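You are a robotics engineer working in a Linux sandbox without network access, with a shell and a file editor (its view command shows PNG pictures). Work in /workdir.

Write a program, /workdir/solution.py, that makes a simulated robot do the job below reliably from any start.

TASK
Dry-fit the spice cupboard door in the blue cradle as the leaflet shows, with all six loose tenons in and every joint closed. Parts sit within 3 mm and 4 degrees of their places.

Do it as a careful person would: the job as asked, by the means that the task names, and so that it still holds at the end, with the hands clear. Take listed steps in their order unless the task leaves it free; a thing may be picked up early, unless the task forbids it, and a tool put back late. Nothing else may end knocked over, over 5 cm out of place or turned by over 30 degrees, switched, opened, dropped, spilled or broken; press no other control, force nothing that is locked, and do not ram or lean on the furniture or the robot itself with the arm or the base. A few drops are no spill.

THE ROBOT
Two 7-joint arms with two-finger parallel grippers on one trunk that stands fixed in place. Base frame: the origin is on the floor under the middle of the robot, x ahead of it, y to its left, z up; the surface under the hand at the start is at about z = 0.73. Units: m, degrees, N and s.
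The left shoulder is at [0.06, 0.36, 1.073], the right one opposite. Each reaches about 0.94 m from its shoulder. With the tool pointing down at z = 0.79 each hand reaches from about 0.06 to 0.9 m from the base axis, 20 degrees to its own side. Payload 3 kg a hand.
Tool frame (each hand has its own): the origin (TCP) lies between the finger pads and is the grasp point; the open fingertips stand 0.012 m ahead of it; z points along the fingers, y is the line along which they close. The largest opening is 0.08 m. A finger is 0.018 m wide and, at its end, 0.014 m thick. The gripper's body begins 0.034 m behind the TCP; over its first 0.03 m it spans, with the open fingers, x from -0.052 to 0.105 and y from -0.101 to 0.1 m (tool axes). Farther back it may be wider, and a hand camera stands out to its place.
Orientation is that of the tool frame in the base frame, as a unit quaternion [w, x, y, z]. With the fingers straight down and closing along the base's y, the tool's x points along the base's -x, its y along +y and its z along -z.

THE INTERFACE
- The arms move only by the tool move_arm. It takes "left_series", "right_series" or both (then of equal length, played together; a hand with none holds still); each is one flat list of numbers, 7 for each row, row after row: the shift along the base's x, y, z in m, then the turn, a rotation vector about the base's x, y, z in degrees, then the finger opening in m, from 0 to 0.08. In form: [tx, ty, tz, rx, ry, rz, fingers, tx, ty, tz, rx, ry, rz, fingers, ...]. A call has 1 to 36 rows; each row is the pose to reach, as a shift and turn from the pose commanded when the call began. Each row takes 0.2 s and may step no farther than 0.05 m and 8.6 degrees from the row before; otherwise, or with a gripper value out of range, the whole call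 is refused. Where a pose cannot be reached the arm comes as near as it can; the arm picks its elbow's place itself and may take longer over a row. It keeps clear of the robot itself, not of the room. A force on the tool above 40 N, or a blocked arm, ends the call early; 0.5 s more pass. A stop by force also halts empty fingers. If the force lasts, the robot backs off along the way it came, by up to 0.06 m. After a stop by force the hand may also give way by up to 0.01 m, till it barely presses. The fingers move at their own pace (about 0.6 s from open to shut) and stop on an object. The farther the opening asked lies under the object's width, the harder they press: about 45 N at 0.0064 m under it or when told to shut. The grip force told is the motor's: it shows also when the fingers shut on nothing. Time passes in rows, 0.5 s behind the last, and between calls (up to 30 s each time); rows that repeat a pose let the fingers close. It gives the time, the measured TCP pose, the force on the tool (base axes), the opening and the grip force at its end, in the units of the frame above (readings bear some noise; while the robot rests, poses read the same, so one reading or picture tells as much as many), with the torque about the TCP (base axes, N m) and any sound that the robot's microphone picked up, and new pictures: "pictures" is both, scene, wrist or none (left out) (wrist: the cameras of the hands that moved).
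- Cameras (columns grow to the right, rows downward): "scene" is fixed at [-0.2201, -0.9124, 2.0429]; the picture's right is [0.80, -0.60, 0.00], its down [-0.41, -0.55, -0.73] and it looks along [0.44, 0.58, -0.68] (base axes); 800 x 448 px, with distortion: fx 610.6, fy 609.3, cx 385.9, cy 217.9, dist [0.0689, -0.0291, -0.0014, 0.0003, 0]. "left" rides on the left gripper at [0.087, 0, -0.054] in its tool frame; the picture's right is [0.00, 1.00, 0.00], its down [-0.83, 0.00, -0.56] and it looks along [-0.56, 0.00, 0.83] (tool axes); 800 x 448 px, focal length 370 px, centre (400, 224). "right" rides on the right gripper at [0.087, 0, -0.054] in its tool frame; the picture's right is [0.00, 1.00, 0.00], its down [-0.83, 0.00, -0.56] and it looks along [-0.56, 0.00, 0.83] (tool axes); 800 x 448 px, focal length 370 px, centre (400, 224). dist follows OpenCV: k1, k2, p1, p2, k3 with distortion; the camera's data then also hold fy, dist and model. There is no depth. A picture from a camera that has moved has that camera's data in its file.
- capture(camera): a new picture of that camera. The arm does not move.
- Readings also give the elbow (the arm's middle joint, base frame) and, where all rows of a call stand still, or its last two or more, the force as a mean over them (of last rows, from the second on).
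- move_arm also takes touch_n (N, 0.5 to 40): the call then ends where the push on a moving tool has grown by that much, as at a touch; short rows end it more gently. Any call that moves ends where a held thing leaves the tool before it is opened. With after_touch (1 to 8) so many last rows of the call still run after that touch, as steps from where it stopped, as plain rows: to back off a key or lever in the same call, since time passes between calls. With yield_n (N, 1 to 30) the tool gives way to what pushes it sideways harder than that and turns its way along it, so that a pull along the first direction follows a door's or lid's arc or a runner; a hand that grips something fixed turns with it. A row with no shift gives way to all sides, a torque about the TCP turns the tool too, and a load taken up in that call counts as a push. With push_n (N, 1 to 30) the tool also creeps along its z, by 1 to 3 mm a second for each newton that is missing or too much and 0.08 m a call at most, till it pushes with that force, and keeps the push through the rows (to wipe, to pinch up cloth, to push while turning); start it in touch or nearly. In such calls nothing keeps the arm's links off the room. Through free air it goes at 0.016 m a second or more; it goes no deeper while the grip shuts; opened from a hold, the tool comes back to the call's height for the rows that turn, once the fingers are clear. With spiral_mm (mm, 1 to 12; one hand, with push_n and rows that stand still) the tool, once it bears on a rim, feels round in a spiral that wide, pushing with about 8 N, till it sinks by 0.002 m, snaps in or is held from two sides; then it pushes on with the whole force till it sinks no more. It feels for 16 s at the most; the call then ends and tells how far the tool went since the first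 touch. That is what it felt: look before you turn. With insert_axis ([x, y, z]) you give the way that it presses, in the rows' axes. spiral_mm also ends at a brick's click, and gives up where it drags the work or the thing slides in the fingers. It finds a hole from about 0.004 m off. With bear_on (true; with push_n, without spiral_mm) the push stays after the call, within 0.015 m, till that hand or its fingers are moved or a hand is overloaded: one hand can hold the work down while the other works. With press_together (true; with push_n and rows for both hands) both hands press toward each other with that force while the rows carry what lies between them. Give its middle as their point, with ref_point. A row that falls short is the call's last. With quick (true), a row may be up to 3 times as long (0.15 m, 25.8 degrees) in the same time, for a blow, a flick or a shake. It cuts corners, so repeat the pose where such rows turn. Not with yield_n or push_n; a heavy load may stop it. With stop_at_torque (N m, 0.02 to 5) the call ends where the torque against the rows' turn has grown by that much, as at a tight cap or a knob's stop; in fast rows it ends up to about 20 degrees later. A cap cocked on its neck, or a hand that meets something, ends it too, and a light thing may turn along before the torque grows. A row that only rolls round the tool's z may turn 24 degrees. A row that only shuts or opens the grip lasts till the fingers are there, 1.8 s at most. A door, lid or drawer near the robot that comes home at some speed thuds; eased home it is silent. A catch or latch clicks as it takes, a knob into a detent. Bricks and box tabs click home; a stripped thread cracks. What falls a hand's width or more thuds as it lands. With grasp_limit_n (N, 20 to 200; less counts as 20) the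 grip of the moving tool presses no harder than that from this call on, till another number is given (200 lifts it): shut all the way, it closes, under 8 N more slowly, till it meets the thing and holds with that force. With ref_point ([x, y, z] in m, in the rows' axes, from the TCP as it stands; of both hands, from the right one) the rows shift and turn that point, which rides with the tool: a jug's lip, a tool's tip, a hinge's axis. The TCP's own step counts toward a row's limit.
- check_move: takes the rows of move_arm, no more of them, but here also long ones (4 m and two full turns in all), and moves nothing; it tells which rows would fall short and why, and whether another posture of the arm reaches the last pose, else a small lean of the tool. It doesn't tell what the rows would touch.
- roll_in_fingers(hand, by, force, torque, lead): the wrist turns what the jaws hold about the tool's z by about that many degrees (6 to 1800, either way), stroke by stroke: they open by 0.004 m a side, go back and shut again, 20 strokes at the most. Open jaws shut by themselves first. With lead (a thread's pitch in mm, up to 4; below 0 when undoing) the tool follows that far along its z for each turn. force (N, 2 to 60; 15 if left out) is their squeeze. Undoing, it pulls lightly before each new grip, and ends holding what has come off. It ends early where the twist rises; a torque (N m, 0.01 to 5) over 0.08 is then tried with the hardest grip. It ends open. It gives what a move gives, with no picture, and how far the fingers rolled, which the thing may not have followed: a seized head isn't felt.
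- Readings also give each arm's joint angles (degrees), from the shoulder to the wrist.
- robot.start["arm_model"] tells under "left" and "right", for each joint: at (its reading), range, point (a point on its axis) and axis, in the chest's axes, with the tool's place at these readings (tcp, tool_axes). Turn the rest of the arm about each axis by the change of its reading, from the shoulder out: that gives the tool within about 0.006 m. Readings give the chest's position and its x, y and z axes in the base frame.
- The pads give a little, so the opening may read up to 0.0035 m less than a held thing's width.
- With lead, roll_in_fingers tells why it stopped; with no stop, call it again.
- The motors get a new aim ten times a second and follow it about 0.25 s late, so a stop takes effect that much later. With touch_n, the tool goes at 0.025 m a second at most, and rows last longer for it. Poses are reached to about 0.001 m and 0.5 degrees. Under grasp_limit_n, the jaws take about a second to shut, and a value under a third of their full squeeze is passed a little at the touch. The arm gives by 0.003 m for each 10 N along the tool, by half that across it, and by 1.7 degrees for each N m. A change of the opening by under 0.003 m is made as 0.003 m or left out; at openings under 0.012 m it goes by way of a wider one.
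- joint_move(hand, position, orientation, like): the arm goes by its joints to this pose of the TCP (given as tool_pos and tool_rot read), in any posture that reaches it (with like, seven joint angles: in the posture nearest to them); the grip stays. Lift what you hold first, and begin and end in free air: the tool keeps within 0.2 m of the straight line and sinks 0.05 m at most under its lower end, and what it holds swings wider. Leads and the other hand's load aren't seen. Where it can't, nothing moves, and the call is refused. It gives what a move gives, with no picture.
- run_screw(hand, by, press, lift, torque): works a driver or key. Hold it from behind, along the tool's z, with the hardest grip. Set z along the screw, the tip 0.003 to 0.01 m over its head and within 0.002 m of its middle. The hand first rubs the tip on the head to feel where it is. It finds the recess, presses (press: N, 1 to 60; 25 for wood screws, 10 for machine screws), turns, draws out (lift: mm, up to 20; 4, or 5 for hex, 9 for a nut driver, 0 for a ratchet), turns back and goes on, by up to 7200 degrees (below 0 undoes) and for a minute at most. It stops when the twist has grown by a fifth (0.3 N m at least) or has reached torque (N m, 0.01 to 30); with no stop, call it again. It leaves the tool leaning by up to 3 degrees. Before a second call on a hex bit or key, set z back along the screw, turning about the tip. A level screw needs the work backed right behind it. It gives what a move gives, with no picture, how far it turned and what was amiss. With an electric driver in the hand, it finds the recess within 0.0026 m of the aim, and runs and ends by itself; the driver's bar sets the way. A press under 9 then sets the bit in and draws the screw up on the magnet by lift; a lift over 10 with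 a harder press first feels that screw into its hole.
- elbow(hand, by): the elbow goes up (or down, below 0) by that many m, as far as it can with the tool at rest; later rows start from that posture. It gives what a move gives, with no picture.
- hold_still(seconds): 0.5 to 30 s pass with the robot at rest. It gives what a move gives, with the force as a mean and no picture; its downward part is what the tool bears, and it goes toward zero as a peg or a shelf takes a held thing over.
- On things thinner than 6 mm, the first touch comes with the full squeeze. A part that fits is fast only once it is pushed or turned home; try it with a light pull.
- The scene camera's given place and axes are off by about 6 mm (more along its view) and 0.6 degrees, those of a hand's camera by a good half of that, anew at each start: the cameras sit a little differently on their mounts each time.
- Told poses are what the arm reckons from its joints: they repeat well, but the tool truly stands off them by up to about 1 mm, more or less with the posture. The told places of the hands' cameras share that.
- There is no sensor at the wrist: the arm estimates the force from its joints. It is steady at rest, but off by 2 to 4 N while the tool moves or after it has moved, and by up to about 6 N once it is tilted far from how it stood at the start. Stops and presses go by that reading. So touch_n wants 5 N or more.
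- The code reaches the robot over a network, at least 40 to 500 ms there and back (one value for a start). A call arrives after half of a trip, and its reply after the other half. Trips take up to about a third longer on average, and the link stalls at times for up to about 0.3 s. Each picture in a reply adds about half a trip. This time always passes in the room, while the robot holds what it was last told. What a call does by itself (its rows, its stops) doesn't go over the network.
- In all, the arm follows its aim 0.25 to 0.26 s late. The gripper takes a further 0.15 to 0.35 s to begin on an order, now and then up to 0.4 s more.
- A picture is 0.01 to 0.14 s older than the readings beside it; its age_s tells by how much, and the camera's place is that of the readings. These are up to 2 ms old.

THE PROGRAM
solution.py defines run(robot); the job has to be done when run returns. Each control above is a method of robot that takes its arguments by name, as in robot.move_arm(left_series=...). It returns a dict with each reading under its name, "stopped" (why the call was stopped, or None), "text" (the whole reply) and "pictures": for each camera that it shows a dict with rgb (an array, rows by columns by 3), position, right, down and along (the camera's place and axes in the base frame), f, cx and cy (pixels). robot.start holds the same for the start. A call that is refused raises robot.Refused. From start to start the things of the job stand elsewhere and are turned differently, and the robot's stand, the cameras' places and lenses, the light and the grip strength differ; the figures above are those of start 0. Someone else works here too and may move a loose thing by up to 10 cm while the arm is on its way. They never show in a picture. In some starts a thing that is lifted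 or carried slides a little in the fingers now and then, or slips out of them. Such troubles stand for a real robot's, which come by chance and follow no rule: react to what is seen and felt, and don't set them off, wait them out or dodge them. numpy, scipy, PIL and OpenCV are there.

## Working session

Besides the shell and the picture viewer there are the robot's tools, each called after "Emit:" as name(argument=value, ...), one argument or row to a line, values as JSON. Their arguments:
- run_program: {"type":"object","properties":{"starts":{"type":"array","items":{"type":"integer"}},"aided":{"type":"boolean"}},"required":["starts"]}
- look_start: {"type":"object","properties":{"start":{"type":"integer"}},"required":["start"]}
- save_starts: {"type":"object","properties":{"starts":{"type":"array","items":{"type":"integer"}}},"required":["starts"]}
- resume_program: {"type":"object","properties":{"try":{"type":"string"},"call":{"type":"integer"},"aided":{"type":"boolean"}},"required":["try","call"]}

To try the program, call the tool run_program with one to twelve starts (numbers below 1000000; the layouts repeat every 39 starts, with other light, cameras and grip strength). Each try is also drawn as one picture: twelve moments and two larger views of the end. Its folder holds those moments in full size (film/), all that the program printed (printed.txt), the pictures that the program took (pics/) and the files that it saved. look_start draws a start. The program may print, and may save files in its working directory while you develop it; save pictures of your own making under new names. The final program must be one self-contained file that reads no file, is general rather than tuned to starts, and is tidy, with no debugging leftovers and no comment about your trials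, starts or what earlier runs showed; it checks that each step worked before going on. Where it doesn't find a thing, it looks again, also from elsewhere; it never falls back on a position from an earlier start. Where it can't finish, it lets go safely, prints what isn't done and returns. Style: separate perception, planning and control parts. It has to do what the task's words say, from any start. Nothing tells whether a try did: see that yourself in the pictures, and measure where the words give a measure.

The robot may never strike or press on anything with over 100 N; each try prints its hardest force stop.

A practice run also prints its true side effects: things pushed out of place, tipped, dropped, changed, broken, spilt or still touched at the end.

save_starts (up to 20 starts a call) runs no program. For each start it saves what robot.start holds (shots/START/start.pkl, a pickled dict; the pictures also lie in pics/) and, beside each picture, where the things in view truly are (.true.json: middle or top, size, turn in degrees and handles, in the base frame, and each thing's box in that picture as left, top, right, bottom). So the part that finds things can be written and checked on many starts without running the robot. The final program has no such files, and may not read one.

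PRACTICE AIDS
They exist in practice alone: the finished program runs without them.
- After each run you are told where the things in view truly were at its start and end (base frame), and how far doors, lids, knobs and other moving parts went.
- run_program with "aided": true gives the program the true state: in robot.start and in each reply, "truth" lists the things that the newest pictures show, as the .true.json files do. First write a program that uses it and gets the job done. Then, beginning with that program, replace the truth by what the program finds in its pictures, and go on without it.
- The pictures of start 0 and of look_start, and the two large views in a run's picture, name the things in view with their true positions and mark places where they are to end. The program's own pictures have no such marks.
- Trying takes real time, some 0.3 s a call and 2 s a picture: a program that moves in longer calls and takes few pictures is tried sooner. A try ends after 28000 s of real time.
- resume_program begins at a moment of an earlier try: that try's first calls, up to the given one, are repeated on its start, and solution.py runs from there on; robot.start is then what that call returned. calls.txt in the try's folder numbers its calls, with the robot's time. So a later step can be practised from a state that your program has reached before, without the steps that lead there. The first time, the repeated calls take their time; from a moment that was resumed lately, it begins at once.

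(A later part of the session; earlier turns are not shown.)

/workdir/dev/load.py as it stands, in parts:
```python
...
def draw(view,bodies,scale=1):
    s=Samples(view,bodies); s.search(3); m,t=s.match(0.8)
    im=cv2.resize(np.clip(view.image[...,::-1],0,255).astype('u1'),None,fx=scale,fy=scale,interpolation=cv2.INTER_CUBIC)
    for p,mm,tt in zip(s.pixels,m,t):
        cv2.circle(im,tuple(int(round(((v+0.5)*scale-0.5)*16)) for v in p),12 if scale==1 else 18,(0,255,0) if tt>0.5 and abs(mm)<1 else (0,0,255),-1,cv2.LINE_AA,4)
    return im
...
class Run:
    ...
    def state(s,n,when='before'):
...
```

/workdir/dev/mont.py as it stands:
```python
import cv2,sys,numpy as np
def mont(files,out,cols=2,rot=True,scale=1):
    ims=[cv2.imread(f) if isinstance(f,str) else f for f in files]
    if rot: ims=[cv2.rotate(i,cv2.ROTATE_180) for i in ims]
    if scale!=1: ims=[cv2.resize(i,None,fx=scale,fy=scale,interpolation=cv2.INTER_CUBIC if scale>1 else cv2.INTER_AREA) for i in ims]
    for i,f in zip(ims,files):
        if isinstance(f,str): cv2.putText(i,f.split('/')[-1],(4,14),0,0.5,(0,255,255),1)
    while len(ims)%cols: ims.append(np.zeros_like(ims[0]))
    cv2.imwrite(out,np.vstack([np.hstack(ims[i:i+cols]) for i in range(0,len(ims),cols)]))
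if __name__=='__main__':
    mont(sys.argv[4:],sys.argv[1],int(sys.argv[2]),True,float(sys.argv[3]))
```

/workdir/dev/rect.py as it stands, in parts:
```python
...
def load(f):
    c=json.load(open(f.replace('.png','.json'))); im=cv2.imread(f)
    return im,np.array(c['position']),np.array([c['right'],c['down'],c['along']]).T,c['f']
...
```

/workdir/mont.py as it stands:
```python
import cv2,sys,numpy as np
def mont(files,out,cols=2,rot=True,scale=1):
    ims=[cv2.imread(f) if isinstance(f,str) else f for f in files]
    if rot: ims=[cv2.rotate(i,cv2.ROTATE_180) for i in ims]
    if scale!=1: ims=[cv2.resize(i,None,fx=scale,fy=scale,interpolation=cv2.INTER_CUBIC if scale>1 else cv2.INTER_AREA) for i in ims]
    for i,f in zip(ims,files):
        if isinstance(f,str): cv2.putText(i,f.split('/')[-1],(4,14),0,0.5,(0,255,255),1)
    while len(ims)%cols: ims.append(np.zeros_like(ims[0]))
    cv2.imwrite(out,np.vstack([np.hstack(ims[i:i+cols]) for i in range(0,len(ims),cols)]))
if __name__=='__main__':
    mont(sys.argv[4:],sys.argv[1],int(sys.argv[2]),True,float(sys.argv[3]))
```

```bash
cd /workdir; sed -n 331,640p src/e_plan.py
```

```text
        positions = kit(np.reshape([pose.t for pose in poses], (-1, 3)))
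        axes = kit.R @ np.reshape([pose.R for pose in poses], (-1, 3, 3))
        strains = np.maximum(*[self.reaches[hand].strain(positions + Z * lift, axes) for lift in (0, rise)])
        return strains + self.dice.random(len(poses)) * self.setbacks

    def around(self, *without, roaming=0.0):
        """The obstacles, but for these parts."""
        parts = [part for part in self.scene.parts + self.scene.ghosts if part not in without and not part.holder]
        return obstacles(self.scene, parts, roaming)

    def takings(self, part, hand, grasps):
        """The cost of taking a part with each of these grasps."""
        return dict(zip(grasps, self.strain(hand, [part.pose @ grasp.approach for grasp in grasps], 0.06)))

    def deliveries(self, seat, hand, grasps):
        """The cost, grasp and flip of each way in which a hand reaches a seat from above."""
        pairs = [(grasp, flip) for grasp in grasps for flip in SYMMETRIES[seat.kind]
                 if seat.pose.R[2] @ flip(grasp.top) > 0.5]
        strains = self.strain(hand, [seat.pose @ flip @ grasp.pose for grasp, flip in pairs], seat.depth + HOVER)
        return [(strain + grasp.cost, grasp, flip) for strain, (grasp, flip) in zip(strains, pairs)]

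    def direct(self, part, seat, without=(), grasps=None):
        """The cheapest single transfer of a part to a seat, or None."""
        grasps, around, choices = grasps or GRASPS[part.kind], self.around(part, *without), []
        for hand in HANDS:
            costs = self.takings(part, hand, grasps)
            choices += [(cost + costs[grasp], hand, grasp, flip) for cost, grasp, flip in self.deliveries(seat, hand, grasps)]
        for cost, hand, grasp, flip in cheapest(choices):
            opening = grasp.opening_at(part.pose, around)
            if opening and grasp.hand(seat.pose @ flip, grasp.release).clearance(around) > 0:
                return Transfer(part, seat, hand, grasp, flip, opening, cost)
        return None

    # ---- places to put things aside ----

    def free_spots(self, part, near, loose, top=Z):
        """Places on the board where a part can rest out of the way with that face up, nearest first."""
        around, attitude = self.around(part), np.roll(np.eye(3), 2 - np.argmax(np.abs(top)), axis=0)
        attitude = attitude if top.sum() > 0 else turn(X, 180) @ attitude
        half = np.abs(attitude) @ SIZES[part.kind] / 2
        margin = np.array([20, 20, -1] if top[2] else [26, 26, -1]) * MM
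        work = np.array([other.pose.t[:2] for other in loose if other is not part]
                        + [(0, joint * MM) for joint in JOINTS])
        spots = np.array(list(itertools.product(range(-220, 101, 20), range(-420, 421, 30), [0]))) * MM
        for spot in spots[np.argsort(np.linalg.norm((spots - near)[:, :2], axis=1))]:
            if part.kind == "tenon" or np.linalg.norm(work - spot[:2], axis=1).min() > 0.1:
                for yaw in (90, -90, 0, 180)[::1 if part.kind == "end rail" or not top[2] else 2]:
                    place = upright(*spot + Z * half, yaw)
                    if Boxes((place, np.array([[-half - margin, half + margin]]))).clearance(around) > 0:
                        yield Seat("a free spot", part.kind, place @ Pose(R=attitude))

    def resting_places(self, part, grasp, loose):
        """Where a part that is held with a grasp can be set down: in an empty rack, or else on the board."""
        others = [other for other in self.scene.parts if other is not part]
        for kind, pose in RACK_PLACES:
            if kind == part.kind and has_room(Body(kind, pose), others):
                yield Seat("its rack", kind, pose, RACK_DEPTHS[kind])
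        if part.kind != "panel":
            yield from itertools.islice(self.free_spots(part, part.place.t, loose, grasp.top), 150)

    def setting_down(self, transfer, loose):
        """A transfer that gets rid of the part which is held in another, or None."""
        part, hand, grasp, around = transfer.part, transfer.hand, transfer.grasp, self.around()
        return first(Transfer(part, seat, hand, grasp, flip, transfer.opening)
                     for seat in self.resting_places(part, grasp, loose)
                     for _, _, flip in cheapest(self.deliveries(seat, hand, [grasp]))
                     if grasp.hand(seat.pose @ flip, grasp.release).clearance(around) > 0)

    def detour(self, part, spots, helps, grasps=None):
        """A transfer of a part to one of the spots after which `helps()` is true, or None."""
        home = part.pose
        for spot in spots:
            part.pose = spot.pose
            helpful = helps()
            part.pose = home
            transfer = helpful and self.direct(part, spot, grasps=grasps)
            if transfer:
                return transfer
        return None

    # ---- what to do next ----

    def next_move(self, seats, loose):
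        """The next Transfer or Drag for these empty seats: one that fills a seat, or makes that possible.

        Parts that have fallen come first, then the rail that is most in the way, then the first seat.
        """
        pairs = [(part, seat) for seat in seats for part in loose if part.kind == seat.kind]
        if seats[0].kind in RAILS and pairs:
            nearest = min((part for part, _ in pairs), key=lambda part: np.abs(part.pose.t[:2] / (1, 2.5)).max())
            foremost = [(part, seat) for part, seat in pairs if part is nearest]
        else:
            foremost = [(part, seat) for part, seat in pairs if seat is seats[0]]
        fallen = [(part, seat) for part, seat in pairs if part.play is LYING]
        for pairs in (fallen, foremost, pairs):
            transfers = list(filter(None, (self.direct(*pair) for pair in pairs)))
            if transfers:
                return min(transfers, key=lambda transfer: transfer.cost)
            for part, seat in pairs:
                transfer = self.clear_way(part, seat, loose) or self.bring_nearer(part, seat, seats, loose)
                if transfer:
                    return transfer
            for part in dict.fromkeys(part for part, _ in pairs if part.play is LYING):
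                move = self.rescue(part, seats, loose) or self.make_room(part, seats, loose)
                if move:
                    return move
        return None

    def clear_way(self, part, seat, loose):
        """A transfer that takes away a rail which stands in the hand's way, or None."""
        rails = [rail for rail in loose if rail.kind in RAILS and rail is not part]
        for count in (1, 2, 3):
            for rail, *rest in itertools.combinations(rails, count):
                if self.direct(part, seat, (rail, *rest)):
                    spots = itertools.islice(self.free_spots(rail, rail.pose.t + (-0.15, 0.15, 0), loose), 150)
                    transfer = self.detour(rail, spots, lambda: self.direct(part, seat, rest))
                    if transfer:
                        return transfer
        return None

    def bring_nearer(self, part, seat, seats, loose):
        """A transfer that stands a part where it can be taken anew for its seat, or None."""
        def easy():
            onward = self.direct(part, seat)
            return onward and onward.cost < 5 + 2 * self.setbacks

        if part.pose.lean > 60:
            return None
        if part.kind == "panel":
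            spots = [Seat("the other opening", "panel", other.pose, other.depth, other.guides)
                     for other in seats if other is not seat]
        else:
            spots = self.free_spots(part, np.array([-0.19, (part.pose.t[1] + seat.pose.t[1]) / 2, 0]), loose)
        return self.detour(part, itertools.islice(spots, 150), easy)

    # ---- parts that have fallen over ----

    def rescue(self, part, seats, loose):
        """The most direct move that brings a fallen part nearer to its seat, or None."""
        return (self.righting(part, seats, loose) or self.lay_open(part, seats, loose, low_grasps(part))
                or self.lay_open(part, seats, loose, askew_grasps(part)) or self.drag(part))

    def make_room(self, part, seats, loose):
        """A transfer of the top stile to the front notch of its rack, if that frees a fallen part; or None."""
        pose = standing("top stile", STILE_NOTCHES["bottom stile"], 0, RACK_FLOOR)
        stile = first(other for other in loose if other.kind == "top stile" and other is not part)
        if stile and Boxes((pose.shifted(Z * MM), bounds(stile.kind))).clearance(self.around()) > 0:
            notch = Seat("the front notch", stile.kind, pose, RACK_DEPTHS[stile.kind])
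            return self.detour(stile, [notch], lambda: self.rescue(part, seats, loose))
        return None

    def lifts(self, part, grasps):
        """The cost, hand, grasp and opening of each way to lift a part with one of these grasps."""
        grasps, around = list(grasps), self.around(part)
        costs = {hand: self.takings(part, hand, grasps) for hand in HANDS}
        openings = {grasp: grasp.opening_at(part.pose, around) for grasp in grasps
                    if min(costs[hand][grasp] for hand in HANDS) < np.inf}
        return cheapest((costs[hand][grasp] + grasp.cost + (grasp.openings[0] - opening) / 0.005, hand, grasp, opening)
                        for grasp, opening in openings.items() if opening and grasp.fits for hand in HANDS)

    def righting(self, part, seats, loose):
        """A transfer in which one hand lifts a part as it lies and the other takes it over by its top, or None."""
        around, lifts, takes = self.around(part), self.lifts(part, low_grasps(part)), {hand: [] for hand in HANDS}
        grasps = [grasp for grasp in GRASPS[part.kind] if grasp.approach is grasp.pose]
        goals = [seat for seat in seats if seat.kind == part.kind]
        asides = list(itertools.islice(self.resting_places(part, grasps[0], loose), 6))
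        for hand, seat in itertools.product(HANDS, goals + asides if lifts else []):
            for cost, grasp, flip in cheapest(self.deliveries(seat, hand, grasps))[:8]:
                if grasp.hand(seat.pose @ flip, grasp.release).clearance(around) > 0:
                    takes[hand] += [(cost + 6 * (seat in asides), seat, grasp.turned(half_turn), flip @ half_turn)
                                    for half_turn in SYMMETRIES[part.kind]]
        choices = cheapest((lift[0] + take[0], lift[1:], take[1:]) for lift in lifts[:150] for take in takes[OTHER[lift[1]]])
        tried = set()
        for cost, (giver, held, opening), (seat, taken, flip) in choices:
            pair = (giver, held, taken.pose.t.round(4).tobytes(), taken.pose.R.round(3).tobytes())
            if pair not in tried and len(tried) < 3000:
                tried.add(pair)
                meeting = side_by_side(held, taken) and self.meeting(part.kind, giver, held, taken)
                if meeting:
                    onward = Transfer(part, seat, OTHER[giver], taken, flip, taken.openings[1])
                    return Transfer(part, Seat("the other hand", part.kind, meeting), giver, held, Pose(), opening, cost, onward)
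        return None

    def meeting(self, kind, giver, held, taken):
        """A pose for a part, low over the board, at which both hands can hold it with these grasps; or None."""
        a, b = held.pose.R[:, 2], taken.pose.R[:, 2]
        across = unit(b - a) * HANDS[giver]
        ahead = unit(np.cross(a + b + 0.01 * held.pose.R[:, 0], across))
        attitude = np.array([ahead, across, np.cross(ahead, across)])
        middle = self.calibrations[giver].kit.inv((0.5, 0, 0))[1]
        choices = list(itertools.product((-0.15, -0.21, -0.27), (0.17, 0.24, 0.33), (0, -20, 20, 90, -90, 180)))
        poses = [Pose((x, middle, z), turn(Y, swing) @ attitude) for x, z, swing in choices]
        costs = np.array(choices)[:, :2] @ (-15, 10)
        for hand, grasp in ((giver, held), (OTHER[giver], taken)):
            tools = [pose @ grasp.pose for pose in poses]
            costs += self.strain(hand, tools) + [(180 - tool.lean) / 8 + 6 * max(-tool.R[0, 2], 0) for tool in tools]
            costs[[tool.lean < 80 for tool in tools]] = np.inf
        around = self.around(roaming=0.03)
        return first(pose for _, pose in cheapest(zip(costs, poses))
                     if min(boxes.clearance(around) for boxes in (held.hand(pose, FULLY_OPEN), taken.hand(pose, FULLY_OPEN),
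                                                                  Boxes((pose, bounds(kind))))) > 0.02)

    def lay_open(self, part, seats, loose, grasps):
        """A transfer, with one of these grasps, that lays a part where there is room to take it anew; or None."""
        def easy():
            return (first(self.direct(part, seat) for seat in seats if seat.kind == part.kind)
                    or self.righting(part, seats, loose))

        grasps = list(dict.fromkeys(grasp for _, _, grasp, _ in self.lifts(part, grasps)))
        for top in dict.fromkeys(tuple(grasp.top) for grasp in grasps):
            chosen = [grasp for grasp in grasps if tuple(grasp.top) == top][:60]
            spots = (spot for spot in itertools.islice(self.free_spots(part, part.pose.t, loose, np.array(top)), 300)
                     if self.direct(part, spot, grasps=chosen))
            transfer = self.detour(part, itertools.islice(spots, 0, 36, 3), easy, chosen)
            if transfer:
                return transfer
        return None

    def drag(self, part):
        """The shortest Drag after which a part can be lifted, or None."""
        home, around, bearings = part.pose, self.around(part), self.bearings(part)
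        grasps = [*low_grasps(part), *itertools.islice(askew_grasps(part), 0, None, 11)]
        core = bounds(part.kind) - np.sign(bounds(part.kind)) * MM / 2
        shifts = [(length + 0.01 * self.setbacks * self.dice.random(), turn(Z, azimuth) @ X * length)
                  for length in (0.02, 0.04, 0.07, 0.11, 0.16, 0.22) for azimuth in range(0, 360, 30)]
        for _, shift in cheapest(shifts):
            stages = np.linspace(0.125, 1, 8)[:, None] * shift
            if (Boxes(*[(home.shifted(stage + Z * MM), core) for stage in stages]).clearance(around) < 0
                    or inset(home.t + shift) < min(inset(home.t), 0.02)):
                continue
            drag = first(Drag(part, hand, home.inv @ touch, shift) for hand, touch in bearings
                         if hands_at([touch.shifted(stage - Z * DRAG_DEPTH) for stage in stages], 0, 0).clearance(around) > 0
                         and self.strain(hand, [touch.shifted(shift)])[0] < np.inf)
            part.pose = home.shifted(shift)
            liftable = drag and len(self.lifts(part, grasps)) >= 3
            part.pose = home
            if liftable:
                return drag
        return None

    def bearings(self, part):
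        """Pairs of a hand and a tool pose in which its shut fingertips can bear on a part, the squarest first."""
        around, draws = self.around(part), self.dice.uniform(-1, 1, (2500, 6))
        spots = part.pose(draws[:, :3] * np.minimum(SIZES[part.kind], 0.2) / 4)
        touches = [resting_on(part, spot, tool_pose(spot, *angles).R) for spot, angles in zip(spots, draws[:, 3:] * (180, 45, 10))]
        touches = [touch for touch in touches if hands_at([touch.shifted(-Z * DRAG_DEPTH)], 0, 0).clearance(around) > 0]
        awkward = [(180 - touch.lean) / 10 + np.hypot(*(touch(Z * 0.012) - part.pose.t)[:2]) / SIZES[part.kind].max() * 10
                   for touch in touches]
        options = [(cost, hand, touch) for hand in HANDS for cost, touch in zip(self.strain(hand, touches, 0.06) + awkward, touches)]
        return [(hand, touch) for _, hand, touch in cheapest(options)[:150]]

    # ---- poses for pressing and looking, and the ways between ----

    def pressing(self, spot):
        """The hand and the tool's attitude with which to press on a spot in the open."""
        attitudes = [tool_pose(spot, yaw, pitch) for yaw in range(0, 360, 45) for pitch in (0, -10, 10, -20, 20)]
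        costs = {(hand, i): strain + (180 - pose.lean) / 5 for hand in HANDS
                 for i, (pose, strain) in enumerate(zip(attitudes, self.strain(hand, attitudes, 0.05)))}
        hand, i = min(costs, key=costs.get)
        return hand, attitudes[i].R

    def watching(self, hand, spot, worker):
        """A pose from which a hand sees the door's face at a spot, well away from the `worker` tool there."""
        choices = list(itertools.product((0.36, 0.40, 0.44, 0.48), (35, 45, 55, 65)))
        poses = [looking_at(spot, distance, -HANDS[hand] * azimuth, 64, 60) for distance, azimuth in choices]
        working = hands_at([worker.shifted(Z * drop) for drop in (0, -0.08, -0.16)], 0, 0.04)
        room = np.array([hands_at([pose], 0, FULLY_OPEN).clearance(working) for pose in poses])
        ahead = self.calibrations[hand].kit([pose.t for pose in poses])[:, 0]
        costs = self.strain(hand, poses) + np.array(choices) @ (12, 0.05)
        return poses[np.argmin(costs + 200 * np.maximum(0.045 - room, 0) + 200 * np.maximum(0.33 - ahead, 0))]

    def viewpoints(self, hand, spot):
        """Poses from which a hand sees a spot from all around, each as near as is safe, in the order of its last joint."""
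        around, poses = self.around(roaming=0.03), []
        for azimuth in range(0, 360, 45):
            trials = [looking_at(spot, distance, azimuth, slant) for distance in (0.29, 0.35, 0.41) for slant in (25, 12)]
            poses.append(first(pose for pose, strain in zip(trials, self.strain(hand, trials)) if strain < np.inf
                               and hands_at([pose], 0, FULLY_OPEN).clearance(around) > 0.03))
        return sorted(filter(None, poses), key=lambda pose: self.reaches[hand].angles(self.calibrations[hand].kit @ pose)[0])

    def way(self, hand, start, goal, opening, load=None):
        """Waypoints from one kit pose to another: up, across at the lowest clear height, and down."""
        around, kit = self.around(roaming=ROAMING), self.calibrations[hand].kit
        height = max(start.t[2], goal.t[2])
        while True:
            ends = [pose.shifted(Z * (height - pose.t[2])) for pose in (start, goal)]
            poses = [kit.inv @ pose for pose in self.reaches[hand].line(kit @ ends[0], kit @ ends[1], np.linspace(0, 1, 25))]
            swept = [hands_at(poses, 0, opening)]
            if load:
                slid = load.pose.shifted(Z * GRIP_DEPTHS[load.kind] / 3)
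                swept.append(Boxes(*[(pose @ slid, bounds(load.kind)) for pose in poses]))
            if min(boxes.clearance(around) for boxes in swept) > 0.018 or height > 0.42:
                return [*ends, goal]
            height += 0.015
```

```bash
cd /workdir; cat dev/tail.py; cat dev/load.py; cat build.sh
```

```text
# ---- development logging ----
import pickle, time, traceback
np.set_printoptions(precision=1, suppress=True, linewidth=200)
_LOG = {"calls": [], "looks": []}
_T0 = time.time()
_NAMES = {"bottom stile": "grooved stile", "top stile": "grooved stile", "end rail": "end rail", "twin rail": "twin groove rail",
          "tenon": "loose tenon", "panel": "painted door panel"}
def _out(*a):
    with open("log.txt", "a") as f: print("%3d" % len(_LOG["calls"]), *a, file=f)
def _strip(r):
    r = dict(r); r["pictures"] = {k: {a: b for a, b in v.items() if a != "rgb"} for k, v in r.get("pictures", {}).items()}
    return r
_SEEN = []
def _track(r):
    for t in r.get("truth", []) if r.get("pictures") else []:
        if "centre" not in t or "tilt" not in t: continue
        c = np.array(t["centre"]); same = [s for s in _SEEN if s["name"] == t["name"]]
        if not any(np.linalg.norm(c - s["centre"]) < 0.004 and abs(s["tilt"] - t["tilt"]) < 4 for s in same):
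            near = min(np.linalg.norm(c - r[h + "_tool_pos"]) for h in HANDS)
            if same and len(_LOG["calls"]) and near > 0.085 and _LOG.get("origin") is not None and np.linalg.norm((c - _LOG["origin"]) * (1, 0, 0)) > 0.004:
                _out("   truth new:", t["name"], (c - _LOG["origin"]) * 1000, t["yaw"], t["tilt"])
            _SEEN.append(t)
class _Robot:
    def __init__(self, robot):
        self._r, self.start, self.Refused, self.last = robot, robot.start, robot.Refused, robot.start
        _LOG["start"] = _strip(robot.start); _track(robot.start)
    def __getattr__(self, name):
        def call(**kw):
            r = self.last = getattr(self._r, name)(**kw)
            _LOG["calls"].append((name, kw, _strip(r)))
            _track(r)
            extra = r["text"].split("chest axes")[-1].split("\n", 1)[1:] 
            extra = [l for l in (extra[0].split("\n") if extra else []) if l and "truth" not in l and not l.startswith(("pictures", "picture"))]
            if r.get("stopped") or extra or r.get("sound"): _out("   !!", r.get("stopped"), r.get("sound"), str(extra)[:400])
            return r
        return call
def _truth(robot, kind, pose, kit, ever=False):
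    T = [t for t in (_SEEN if ever else robot.last.get("truth", [])) if t["name"] == _NAMES.get(kind)]
    if not T or _LOG.get("origin") is None: return ""
    p = pose.t + _LOG["origin"]
    t = min(T, key=lambda t: np.linalg.norm(np.array(t["centre"]) - p))
    d = (p - t["centre"]) * 1000
    return "" if np.linalg.norm(d) > 120 else " err%s yaw%+.0f tilt%d" % (d, (pose.yaw - t["yaw"] + 90) % 180 - 90, t["tilt"] % 180)
def _p(pose): return (pose.t.copy(), pose.R.copy())
def _wrap(cls, name):
    def deco(f):
        old = getattr(cls, name); setattr(cls, name, lambda *a, **k: f(old, *a, **k))
    return deco
@_wrap(Arm, "look")
def _(old, arm):
    v = old(arm); v.call = len(_LOG["calls"])
    for t in arm.robot.last.get("truth", []):
        if t["name"] == "door cradle": _LOG["origin"] = np.array([*t["centre"][:2], 0.739])
    return v
@_wrap(Job, "observe")
def _(old, job, arm, *a, **k):
    parts = list(job.scene.parts); before = {p: p.pose for p in parts}
    focus = [p for p in parts if p.holder or (not p.holder and np.any(p.doubt > 0.45 * p.play) and np.linalg.norm((p.pose.t - arm.tool.t)[:2]) < 0.05)]
    state = lambda: [(p.kind, _p(p.pose), p.play.copy(), p.holder and (p.holder.hand, _p(p.holder.tool), _p(p.as_put)), p in focus, p.doubt.copy()) for p in parts]
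    rec = {"before": state(), "hand": arm.hand, "mount": _p(arm.calibration.mount), "kit": _p(arm.calibration.kit)}
    view, ev = old(job, arm, *a, **k)
    rec.update(call=view.call, after=state(), arm_error=_p(view.arm_error), evidence=[(ev[p].points, ev[p].agreeing) if p in ev else None for p in parts]); _LOG["looks"].append(rec)
    s = "look %s tcp%s arm%s kit %d/%.2f" % (arm.hand[0], view.tool.t * 1000, view.arm_error.t * 1000, ev[job.scene.kit].points, ev[job.scene.kit].share)
    for p in dict.fromkeys(focus):
        if p not in ev or not ev[p].points: continue
        pose = p.place
        moved = (p.as_put if p.holder else before[p]).step_to(p.pose) / spread(1, 1)
        s += "\n        %s%s%s %d/%.2f at%s moved%s%s" % ("SLID " if p.holder and abs(moved[2]) > 1.5 else "", "HELD " if p.holder else "", p.kind, ev[p].points, ev[p].share, pose.t * 1000, moved, _truth(arm.robot, p.kind, pose, arm.calibration.kit))
    low = ["%s(%d,%d) %d/%.2f" % (p.kind, *(p.pose.t[:2] * 1000), e.points, e.share) for p, e in ev.items() if p not in focus and e.points >= 20 and e.share < 0.5]
    _out(s + ("\n        low: " + ", ".join(low) if low else ""))
    return view, ev
@_wrap(Scene, "calibrate")
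def _(old, scene, views):
    e = old(scene, views); c = views[0].calibration
    _out("calibrated", views[0].hand, len(views), "views %d/%.2f" % (e.points, e.share), "mount", c.told_mount.step_to(c.mount) / spread(1, 1), "kit", c.kit.t * 1000, rotvec_of(c.kit.R) / DEG,
         "arm mean", np.mean([v.arm_error.t for v in views], axis=0) * 1000, "sd", np.std([v.arm_error.t for v in views], axis=0) * 1000)
    return e
@_wrap(Scene, "search")
def _(old, scene, views, *a, **k):
    n = len(scene.parts); t = time.time(); want = list(scene.missing)
    _LOG.setdefault("searches", []).append({"calls": [v.call for v in views], "errors": [_p(v.arm_error) for v in views], "parts": [(p.kind, _p(p.pose), p.play) for p in scene.parts], "missing": want, "args": a[:1], "leaflet": _p(scene.leaflet.pose)})
    found = old(scene, views, *a, **k)
    if want: _out("search", len(views), "views %.0fs" % (time.time() - t), [(p.kind, np.round(p.pose.t * 1000).tolist(), round(p.pose.yaw), round(p.pose.lean), _truth(_ROBOT[0], p.kind, p.pose, None, True)) for p in scene.parts[n:]], "missing", scene.missing)
    return found
@_wrap(Job, "drag")
def _(old, job, arm, d):
    _out("=== NOTE drag", d.part.kind, "at", d.part.pose.t * 1000, "by", d.shift * 1000, d.hand, "tool", Rotation.from_matrix((d.part.pose @ d.touch).R @ DOWN).as_euler("ZYX", degrees=True))
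    return old(job, arm, d)
@_wrap(Job, "pick")
def _(old, job, arm, t):
    e = Rotation.from_matrix((t.part.pose @ t.grasp.pose).R @ DOWN).as_euler("ZYX", degrees=True)
    _out("=== %s at %s -> %s %s by %s tool %s grasp %s open %.0f/%.0f/%.0f cost %.1f  clock %s real %.0f" % (t.part.kind, t.part.pose.t * 1000, t.seat.name, t.seat.pose.t * 1000, t.hand, e, t.grasp.pose.t * 1000, t.opening * 1000, t.grasp.span * 1000, t.grasp.width * 1000, t.cost, arm.robot.last["clock"], time.time() - _T0))
    return old(job, arm, t)
@_wrap(Job, "hand_over")
def _(old, job, arm, t):
    _out("NOTE hand over", t.part.kind, "to", t.onward.seat.name, "at", t.seat.pose.t * 1000, "axes", (t.seat.pose @ t.grasp.pose).R[:, 2], (t.seat.pose @ t.onward.grasp.pose).R[:, 2])
    return old(job, arm, t)
@_wrap(Scene, "catch")
def _(old, scene, part, view, *a):
    before = part.pose; e = old(scene, part, view, *a)
    _out("   catch", part.kind, "%d/%.2f" % (e.points, e.share), "moved", before.step_to(part.pose) / spread(1, 1), _truth(_ROBOT[0], part.kind, part.place, None)); return e
@_wrap(Planner, "next_move")
def _(old, pl, seats, loose):
    t0 = time.time(); t = old(pl, seats, loose)
    if t is None or time.time() - t0 > 8: _out("NOTE planning %.0fs" % (time.time() - t0), "none" if t is None else "")
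    _LOG.setdefault("plans", []).append({"call": len(_LOG["calls"]), "parts": [(p.kind, _p(p.pose), p.play, p in loose) for p in pl.scene.parts], "seats": [s.name for s in seats], "kits": {h: _p(c.kit) for h, c in pl.calibrations.items()}, "leaflet": _p(pl.scene.leaflet.pose)})
    return t
@_wrap(Arm, "push")
def _(old, arm, pose, *levels, **k):
    r = old(arm, pose, *levels, **k); _out("   push %.1f -> %.1f off %s F%s" % (levels[-1] * 1000, r * 1000, (arm.tool.t - pose.t)[:2] * 1000, arm.reading[arm.hand + "_contact_force"]), "at", pose.t[:2] * 1000); return r
@_wrap(Job, "press")
def _(old, job, arm, seat, *a):
    r = old(job, arm, seat, *a); _out("PRESSED", seat.name, "proud %.1f" % (r * 1000)); return r
@_wrap(Arm, "grip")
def _(old, arm, opening):
    r = old(arm, opening); _out("   grip %.0f gap %.1f force %s" % (opening * 1000, arm.gap * 1000, arm.reading[arm.hand + "_finger_force"])); return r
@_wrap(Mishap, "__init__")
def _(old, self, *a):
    _out("MISHAP", *a); old(self, *a)
@_wrap(Impasse, "__init__")
def _(old, self, *a):
    _out("NOTE impasse", *a); old(self, *a)
@_wrap(Arm, "untwist")
def _(old, arm):
    j = np.round(arm.reading[arm.hand + "_joint angles"]); old(arm); _out("untwist", arm.hand, j, "->", np.round(arm.reading[arm.hand + "_joint angles"]), (arm.told.t - parking_pose(arm.hand).t) * 1000)
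@_wrap(Job, "recover")
def _(old, job):
    t = job.part
    _out("NOTE recover", t and t.kind, "held" if t and t.holder else "", [(a.hand[0], (a.tool.t * 1000).round(), round(a.gap * 1000, 1)) for a in job.arms.values() if not a.parked], "clock", _ROBOT[0].last["clock"])
    return old(job)
_ROBOT = []
_DROPS = {}
#DROPS#
_PICKS = [0]
@_wrap(Job, "travel")
def _(old, job, arm, goal, load=None):
    if load and _DROPS:
        _PICKS[0] += 1
        key = (load.kind, sum(1 for s in job.seats if s.part))
        share = _DROPS.pop(key, None) or _DROPS.pop(key[1], None)
        if share:
            arm.frame = arm.calibration.kit
            rows = arm.rows(job.planner.way(arm.hand, arm.tool, goal, max(arm.opening, arm.gap), load), 0.035)
            share = share if share < 1 else np.random.default_rng(int(abs(_ROBOT[0].start["left_tool_pos"][0]) * 1e6) + _PICKS[0]).uniform(0.1, 0.7)
            n = max(int(len(rows) * share), 1)
            arm.play(rows[:n]); _out("NOTE test drop", load.kind, "at", load.place.t * 1000)
            arm.grip(arm.gap + 0.012); arm.grip(0); arm.play(rows[n:]); return
    return old(job, arm, goal, load)
_run = run
def run(robot):
    try:
        _ROBOT.append(_Robot(robot)); _run(_ROBOT[0])
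    except Exception:
        traceback.print_exc(); _out(traceback.format_exc())
    finally:
        _out("end real %.0f" % (time.time() - _T0), "clock", _ROBOT[0].last["clock"]); pickle.dump(_LOG, open("log.pkl", "wb"))
import types,sys,pickle,json,time,glob
sys.path.insert(0,'/workdir/dev')
for _f in sorted(glob.glob('/workdir/src/*.py')): exec(compile(open(_f).read(),_f,'exec'))
np.set_printoptions(precision=2,suppress=True,linewidth=170)
KIND={'grooved stile':'stile','end rail':'end rail','twin groove rail':'twin rail','loose tenon':'tenon','painted door panel':'panel'}
def start_of(s): return pickle.load(open(f'/workdir/shots/{s}/start.pkl','rb'))
def truth_of(s):
    seen={}
    for c in ('scene','left','right'):
        for t in json.load(open(f'/workdir/shots/{s}/pics/000_{c}.true.json'))['things']: seen[(t['name'],tuple(t.get('centre',t.get('top',[]))))]=t
    T=list(seen.values()); top=[t for t in T if t['name']=='grooved stile' and t['tilt']>170][0]
    return np.array([top['centre'][0]+0.12,top['centre'][1],0.739]),T
def told_of(r,h):
    q=r[h+'_tool_rot']; return Pose(r[h+'_tool_pos'],Rotation.from_quat([*q[1:],q[0]]).as_matrix())
def draw(view,bodies,scale=1):
    s=Samples(view,bodies); s.search(3); m,t=s.match(0.8)
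    im=cv2.resize(np.clip(view.image[...,::-1],0,255).astype('u1'),None,fx=scale,fy=scale,interpolation=cv2.INTER_CUBIC)
    for p,mm,tt in zip(s.pixels,m,t):
        cv2.circle(im,tuple(int(round(((v+0.5)*scale-0.5)*16)) for v in p),12 if scale==1 else 18,(0,255,0) if tt>0.5 and abs(mm)<1 else (0,0,255),-1,cv2.LINE_AA,4)
    return im
from mont import mont
class Run:
    def __init__(s,name):
        s.dir=glob.glob(f'/workdir/runs/{name}*')[0]; s.log=pickle.load(open(s.dir+'/log.pkl','rb')); s.looks={l['call']:l for l in s.log['looks']}
        st=s.log['start']; s.cal={h:Calibration(told_of(st,h).inv@camera_pose(st['pictures'][h])) for h in HANDS}
        s.origin=s.log.get('origin')
        F=sorted([f for f in glob.glob(s.dir+'/pics/*.png') if '/000_' not in f],key=lambda f:int(f.split('/')[-1].split('_')[0])); s.files=dict(zip(s.picture_calls(),F))
        for l in s.log['looks']: s.cal[l['hand']].mount=Pose(*l['mount']); s.cal[l['hand']].kit=Pose(*l['kit'])
    def reply(s,n): return s.log['calls'][n-1][2]
    def picture_calls(s): return [i+1 for i,c in enumerate(s.log['calls']) if c[2]['pictures']]
    def view(s,n):
        r=s.reply(n); (h,p),=r['pictures'].items(); p=dict(p,rgb=cv2.imread(s.files[n])[...,::-1])
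        v=View(p,h,told_of(r,h),r[h+'_finger_gap'],s.cal[h]); v.call=n; return v
    def state(s,n,when='before'):
        l=s.looks[n]; v=s.view(n); sc=Scene(); sc.parts=[]; focus=[]
        s.cal[v.hand].mount=Pose(*l['mount']); s.cal[v.hand].kit=Pose(*l['kit'])
        for k,p,play,holder,f,*more in l[when]:
            b=Body(k,Pose(*p),play); sc.parts.append(b)
            if holder: b.holder=types.SimpleNamespace(hand=holder,tool=v.tool) if isinstance(holder,str) else types.SimpleNamespace(hand=holder[0],tool=Pose(*holder[1]))
            if holder and not isinstance(holder,str): b.as_put=Pose(*holder[2])
            if more: b.doubt=more[0]
            if f: focus.append(b)
        if when=='after': v.arm_error=Pose(*l['arm_error'])
        return v,sc,focus
def crop(v,sc,body,scale=3,size=(260,220)):
    im=draw(v,[sc.kit]+sc.parts,scale)
    c=v.pixels(v.to_camera(body).t[None])[0]; x0=int(np.clip(c[0]-size[0]/2,0,800-size[0])); y0=int(np.clip(c[1]-size[1]/2,0,448-size[1]))
    return im[y0*scale:(y0+size[1])*scale,x0*scale:(x0+size[0])*scale].copy()
def replay_search(run,i):
    s=run.log['searches'][i]; sc=Scene(); sc.parts=[Body(k,Pose(*p),play) for k,p,play in s['parts']]; sc.missing=list(s['missing']); sc.leaflet.pose=Pose(*s['leaflet'])
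    def views(s):
        out=[run.view(n) for n in s['calls']]
        for v,e in zip(out,s['errors']): v.arm_error=Pose(*e)
        return out
    if i:
        s0=run.log['searches'][1 if run.log['searches'][1]['calls']==run.log['searches'][0]['calls'] and i>1 else 0]; sc0=Scene(); sc0.leaflet.pose=sc.leaflet.pose
        sc0.parts=[Body(k,Pose(*p),play) for k,p,play in run.log['plans'][0]['parts'] and [x[:3] for x in run.log['plans'][0]['parts']]]; sc.first_maps=sc0.edge_maps(views(s0))
    return sc,views(s),(s['args'] or [EVERYWHERE])[0]
def replay_plan(run,i):
    p=run.log['plans'][i]; sc=Scene(); sc.missing=[]; sc.leaflet.pose=Pose(*p['leaflet']); sc.parts=[]; loose=[]
    for k,pose,play,l in p['parts']:
        play=next((x for x in (STANDING,LYING) if np.array_equal(x,play)),play); sc.parts.append(Body(k,Pose(*pose),play))
        if l: loose.append(sc.parts[-1])
    cal={h:Calibration(Pose()) for h in HANDS}
    for h in HANDS: cal[h].kit=Pose(*p['kits'][h])
    steps=leaflet_steps(); allseats=[s for st in steps for s in st]
    for s in allseats: s.part=next((b for b in sc.parts if b not in loose and s.takes(b)),None)
    return sc,Planner(sc,{h:Reach(run.log['start'],h) for h in HANDS},cal),[s for s in allseats if s.name in p['seats']],loose
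#!/bin/bash
# ./build.sh final | ./build.sh ['{drops}']
cd /workdir
if [ "$1" = final ]; then cat src/*.py > solution.py; else cat src/*.py dev/tail.py | sed "s/^#DROPS#/_DROPS = ${1:-dict()}/" > solution.py; fi
python3 -c "import ast;ast.parse(open('solution.py').read())" && wc -l solution.py
```

```bash
cd /workdir; awk '{ if ($1+0>=360 && $1+0<=470) p=1; else if ($1+0>470) p=0; if (p) print }' runs/018_start190/log.txt | sed -E 's/ +/ /g' | cut -c1-220
```

```text
361 look r tcp[ -0.1 -139.8 242.9] arm[ 0.1 -0. -0.5] kit 703/0.86
 HELD tenon 35/0.94 at[ 0.1 -139.3 227.7] moved[ 0.5 -0.1 0.3 -0.1 -0. 0. ] err[ 0.1 -0.3 1.7] yaw+0 tilt0
363 look r tcp[ -0.5 -139.5 221.9] arm[ 0.2 0.1 -0.6] kit 723/0.85
 HELD tenon 46/0.96 at[ -0.4 -139. 206.7] moved[ 0.5 -0.1 0.3 -0. 0. 0. ] err[-0.4 -0. 1.7] yaw-0 tilt0
364 push 14.5 -> 17.8 off [0.7 0. ] F[2.5, 0.7, 4.8] at [ -0.6 -139.3]
365 push 2.0 -> 10.7 off [1.2 0.2] F[2.1, -1.0, 11.4] at [ -0.6 -139.3]
366 push 9.7 -> 11.0 off [0.2 0.4] F[3.1, 0.3, 1.0] at [ -0.6 -139.3]
367 grip 20 gap 20.5 force 0.0
369 grip 0 gap 0.0 force 19.4
370 push -3.0 -> 4.9 off [0.3 0. ] F[2.2, 0.5, 11.6] at [ -0.5 -139.1]
371 push -9.1 -> 0.6 off [-1.7 0. ] F[2.4, 1.1, 15.3] at [ -0.5 -139.1]
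372 push -14.1 -> 0.5 off [-1.2 0. ] F[1.9, 1.2, 20.9] at [ -0.5 -139.1]
373 push -17.4 -> 0.3 off [-1.4 0.1] F[3.2, -1.0, 26.3] at [ -0.5 -139.1]
374 push -19.1 -> 0.3 off [-1.3 0.1] F[3.0, -0.8, 27.7] at [ -0.5 -139.1]
375 push -20.3 -> 0.1 off [-0.9 0. ] F[2.8, -0.9, 29.3] at [ -0.5 -139.1]
376 push -0.4 -> 0.8 off [-0.3 0.1] F[2.9, -1.1, 1.9] at [ -0.5 -139.1]
377 PRESSED upper right tenon proud 0.1
379 look r tcp[ -0.3 -139.4 250.9] arm[ 0.1 -0.2 -0.6] kit 788/0.83
 tenon 12/0.75 at[ -0.6 -138.6 181.1] moved[0.3 0. 0.1 0.1 0.3 0.4] err[-0.6 -0.6 0.1] yaw-1 tilt1
 end rail 136/0.93 at[ -0.3 -139.1 120.3] moved[ 0.4 0. 0. 0. -0.1 0.2] err[-0.3 -0.1 1.3] yaw+1 tilt0
379 === top stile at [-120.3 -0.2 27. ] -> top stile [ 0. 0. 204.5] by right tool [ 90. -10. 0.1] grasp [0. 0. 9.9] open 42/20/20 cost 2.4 clock 798.9 real 1099
381 look r tcp[-120. -0.2 81.8] arm[-0.2 -0.1 0. ] kit 360/0.73
 top stile 217/1.00 at[-120.1 -0.2 27. ] moved[-0. -0.2 0.1 0. 0. 0. ] err[-0.1 -0.2 1. ] yaw-0 tilt0
383 look r tcp[-119.2 0.5 37.2] arm[-1.1 -0.9 0.4] kit 166/0.62
 top stile 221/1.00 at[-119.2 -0.2 26.8] moved[-0. -0.9 -0.3 -0. -0. 0.1] err[ 0.8 -0.2 0.8] yaw+0 tilt0
385 grip 0 gap 19.8 force 27.2
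387 !! stopped in row 8 (right hand): the held thing left the tool; the commanded pose is now the measured one None ['heard: thud', 'stopped in row 8 (right hand): the held thing left the tool; the commanded pose is now 
387 MISHAP the right arm was stopped: stopped in row 8 (right hand): the held thing left the tool; the commanded pose is now the measured one
387 NOTE recover top stile held [('r', array([-119., -2., 268.]), 0.0)] clock 814.6
388 grip 0 gap 0.0 force 21.7
389 grip 12 gap 12.2 force 0.1
403 search 6 views 9s [('top stile', [-120.0, -2.0, 27.0], 90, 0, ' err[ 0.3 -2. 0.9] yaw-0 tilt0')] missing []
403 === top stile at [-119.7 -2. 26.9] -> top stile [ 0. 0. 204.5] by right tool [ 90. -10. -0.] grasp [0. 0. 9.9] open 42/20/20 cost 3.6 clock 849.2 real 1154
405 look r tcp[-119.6 -2.2 81.8] arm[ 0. -0.3 0.2] kit 356/0.74
 top stile 217/1.00 at[-119.5 -2. 27. ] moved[-0. -0.2 0.1 0. 0. 0. ] err[-0.5 -0. 1. ] yaw+0 tilt0
407 look r tcp[-119.1 -2.1 36.9] arm[ 0.1 -0.6 0.2] kit 167/0.73
 top stile 223/1.00 at[-118.9 -2. 26.8] moved[ 0. -0.5 -0.2 -0. -0. 0. ] err[ 0.1 -0. 0.8] yaw+0 tilt0
409 grip 0 gap 19.8 force 27.0
412 look r tcp[ -0. 0.4 259.6] arm[ 0.8 -0.4 -1.5] kit 277/0.98
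 HELD top stile 163/1.00 at[ -0.1 0.4 249.9] moved[-0. 0. -0.2 -0. 0.5 0.2] err[-0.1 -0.6 1.9] yaw-0 tilt0
414 look l tcp[-240.7 168.7 401.8] arm[-0.1 0.2 0.3] kit 779/0.85
 HELD top stile 220/0.78 at[ -0.4 3.9 248.8] moved[ 3.5 0.4 -1.3 -0.3 0.4 -0.5] err[-0.4 2.9 0.8] yaw-1 tilt0
416 look r tcp[ -0.5 -1.7 239. ] arm[ 0.4 -0.4 -1.2] kit 349/0.99
 HELD top stile 226/1.00 at[ -0.5 -1.6 229.5] moved[ 0. -0.1 0. 0. 0.1 -0. ] err[-0.5 -0.6 1.5] yaw+0 tilt0
417 look l tcp[-240.8 168.9 401.5] arm[0.1 0.2 0.5] kit 779/0.85
 HELD top stile 212/0.81 at[ -0.8 2. 228.5] moved[ 3.6 0.2 -1. -0.3 0.5 -0.8] err[-0.8 3. 0.5] yaw-0 tilt0
418 push 8.0 -> 19.7 off [0.6 0.9] F[1.6, 0.4, 16.1] at [-0.4 -2.1]
419 push 26.0 -> 26.0 off [-0.6 0. ] F[2.1, -2.0, -1.0] at [-0.4 -2.1]
420 look r tcp[ -0.7 -2.4 241.3] arm[ 0.6 -0.5 -1.3] kit 338/0.98
 HELD top stile 227/1.00 at[ -0.7 -2.3 231.8] moved[-0. -0.1 0. 0. 0.7 -0. ] err[ 0.3 -0.3 1.8] yaw-0 tilt179
421 look l tcp[-240.7 169. 401.4] arm[0.3 0.3 0.5] kit 780/0.84
 HELD top stile 213/0.79 at[ -1.4 1.7 231. ] moved[ 4. 0.5 -0.9 -0.6 1.2 -0.8] err[-0.4 3.7 1. ] yaw-1 tilt179
422 push 8.0 -> 20.0 off [0.5 0.8] F[1.6, 1.0, 16.5] at [-0.7 -2.4]
423 push 26.0 -> 26.0 off [-0.2 0.2] F[0.8, 1.7, -1.8] at [-0.7 -2.4]
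424 look r tcp[ -1.1 -2.3 240.9] arm[ 0.6 -0.3 -1.2] kit 317/0.98
 HELD top stile 221/1.00 at[ -1.1 -2.1 231.4] moved[ 0. -0.1 0.1 0. 1.2 -0. ] err[-0.1 -0.1 1.4] yaw-0 tilt179
425 look l tcp[-240.7 168.9 401.4] arm[0.4 0.3 0.5] kit 779/0.86
 HELD top stile 213/0.80 at[ -1.6 1.9 230.6] moved[ 4. 0.3 -0.9 -0.8 1.7 -0.8] err[-0.6 3.9 0.6] yaw-1 tilt179
426 push 8.0 -> 19.7 off [0.4 0.7] F[2.6, -0.4, 14.3] at [ 0.3 -3.1]
427 push 26.0 -> 26.2 off [-0.3 0.3] F[2.5, 1.4, -2.4] at [ 0.3 -3.1]
428 look r tcp[ 0.4 -2.8 241. ] arm[ 0.5 -0.7 -1.4] kit 311/0.97
 HELD top stile 227/1.00 at[ 0.3 -2.5 231.5] moved[-0. -0.1 0.1 0. 1.6 -0. ] err[ 0.3 -0.5 1.5] yaw-0 tilt179
429 look l tcp[-240.7 168.9 401.4] arm[0.4 0.4 0.5] kit 779/0.85
 HELD top stile 212/0.79 at[ -0.2 0.9 230.6] moved[ 3.4 0.5 -1. -0.8 2.1 -0.8] err[-0.2 2.9 0.6] yaw-1 tilt179
430 push 8.0 -> 17.6 off [-0. 1.2] F[1.4, 2.6, 10.8] at [-0.2 -0.9]
431 push 26.0 -> 25.2 off [ 0.1 -0.1] F[0.6, -1.5, -1.9] at [-0.2 -0.9]
432 look r tcp[ -0.6 -0.8 240.3] arm[ 0.4 -0.4 -1. ] kit 250/0.91
 HELD top stile 209/1.00 at[ -0.6 -0.4 231.1] moved[ 0. -0.1 0.3 0. 2.3 -0.1] err[ 0.4 -0.4 1.1] yaw-0 tilt179
433 look l tcp[-240.7 169. 401.4] arm[0.3 0.3 0.7] kit 779/0.85
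 HELD top stile 213/0.79 at[ -0.9 2.7 230.5] moved[ 3.1 0.1 -0.5 -0.8 3. -0.9] err[0.1 2.7 0.5] yaw-1 tilt179
434 push 8.0 -> 18.9 off [0.8 0.2] F[2.1, -0.9, 13.2] at [-1.3 -2.6]
435 push 26.0 -> 25.4 off [ 0. -0.] F[2.9, 1.9, -2.9] at [-1.3 -2.6]
436 look r tcp[ -0.1 -2.1 236.6] arm[ 0.7 -1.7 2.8] kit 254/0.99
 HELD top stile 217/0.98 at[ -0.2 -1.5 227.5] moved[ 0. -0.1 0.4 0. 2.5 -0.1] err[ 0.8 0.5 -2.5] yaw-0 tilt179
437 look l tcp[-240.8 169. 401.3] arm[0.2 0.4 0.5] kit 780/0.84
 SLID HELD top stile 212/0.78 at[ -0.2 0.3 229.5] moved[ 2. -0.1 2.3 -1.1 3.5 -1.1] err[ 0.8 2.3 -0.5] yaw-1 tilt179
438 push 8.0 -> 18.5 off [0.6 0.3] F[1.4, 0.8, 13.3] at [ 0.6 -0.3]
439 push 26.0 -> 25.8 off [-0.3 0.1] F[2.4, -0.3, -3.3] at [ 0.6 -0.3]
440 look r tcp[ -2.6 2.3 228.8] arm[ 0.4 1. 12. ] kit 222/0.84
 HELD top stile 178/0.99 at[ -2.7 2.3 219.7] moved[-0.6 -0.1 0.4 0. 3.2 -0.1] err[ -1.7 2.3 -11.3] yaw-0 tilt179
441 look l tcp[-240.8 169. 401.3] arm[0.2 0.5 0.5] kit 780/0.84
 HELD top stile 186/0.38 at[ -3.5 4. 219.9] moved[1. 0.7 0.5 0.1 2.9 0. ] err[ -2.5 4. -11.1] yaw-0 tilt179
442 push 8.0 -> 8.8 off [ 0.2 -0. ] F[3.2, -0.3, -1.2] at [-1.3 1.3]
443 push -3.0 -> 7.9 off [0.1 0.2] F[4.2, -0.7, 13.9] at [-1.3 1.3]
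444 push 7.4 -> 7.9 off [0.2 0.1] F[3.5, -2.1, -0.5] at [-1.3 1.3]
445 grip 32 gap 32.0 force 0.4
446 !! None None ['heard: thud']
447 grip 0 gap 0.0 force 21.2
448 push -3.0 -> -3.2 off [-1.1 -0.7] F[3.7, 0.7, 0.7] at [-0.8 7.4]
449 push -11.2 -> -11.2 off [-2.1 -1. ] F[3.9, 0.6, 0.8] at [-0.8 7.4]
450 push -11.7 -> -11.8 off [-0.4 0.3] F[3.5, 0.7, 0.0] at [-0.8 7.4]
451 MISHAP the top stile isn't in its place
451 NOTE recover top stile [('l', array([-241., 169., 401.]), 40.0), ('r', array([ -1., 7., 259.]), 0.0)] clock 946.9
452 grip 52 gap 51.8 force 0.1
453 grip 12 gap 12.2 force 0.0
458 truth new: grooved stile [104. -1. 10.] -90.0 90
470 search 7 views 8s [] missing ['top stile']
```

```bash
cd /workdir; export OMP_NUM_THREADS=1 OPENBLAS_NUM_THREADS=1; cat > dev/t1.py <<'E'
exec(open('/workdir/dev/load.py').read())
r=Run('018_start190')
ims=[]
for n in (414,440):
    v,sc,f=r.state(n,'after'); ims.append(draw(v,[sc.kit]+sc.parts,2))
cv2.imwrite('v/a.png',np.vstack(ims))
E
python3 dev/t1.py; grep -ho "arm\[[^]]*\]" runs/01[5-8]*/log.txt | tr -d 'arm[]' | python3 -c "
import sys,numpy as np
a=np.array([list(map(float,l.split())) for l in sys.stdin]); print(len(a)); print(np.percentile(np.abs(a),[50,90,99,99.7,100],axis=0))"
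```

```text
1293
[[ 0.3     0.3     0.5   ]
 [ 0.7     0.9     1.2   ]
 [ 1.2     1.9     6.224 ]
 [ 1.5496  2.2     8.2372]
 [ 2.1     2.8    12.    ]]
```

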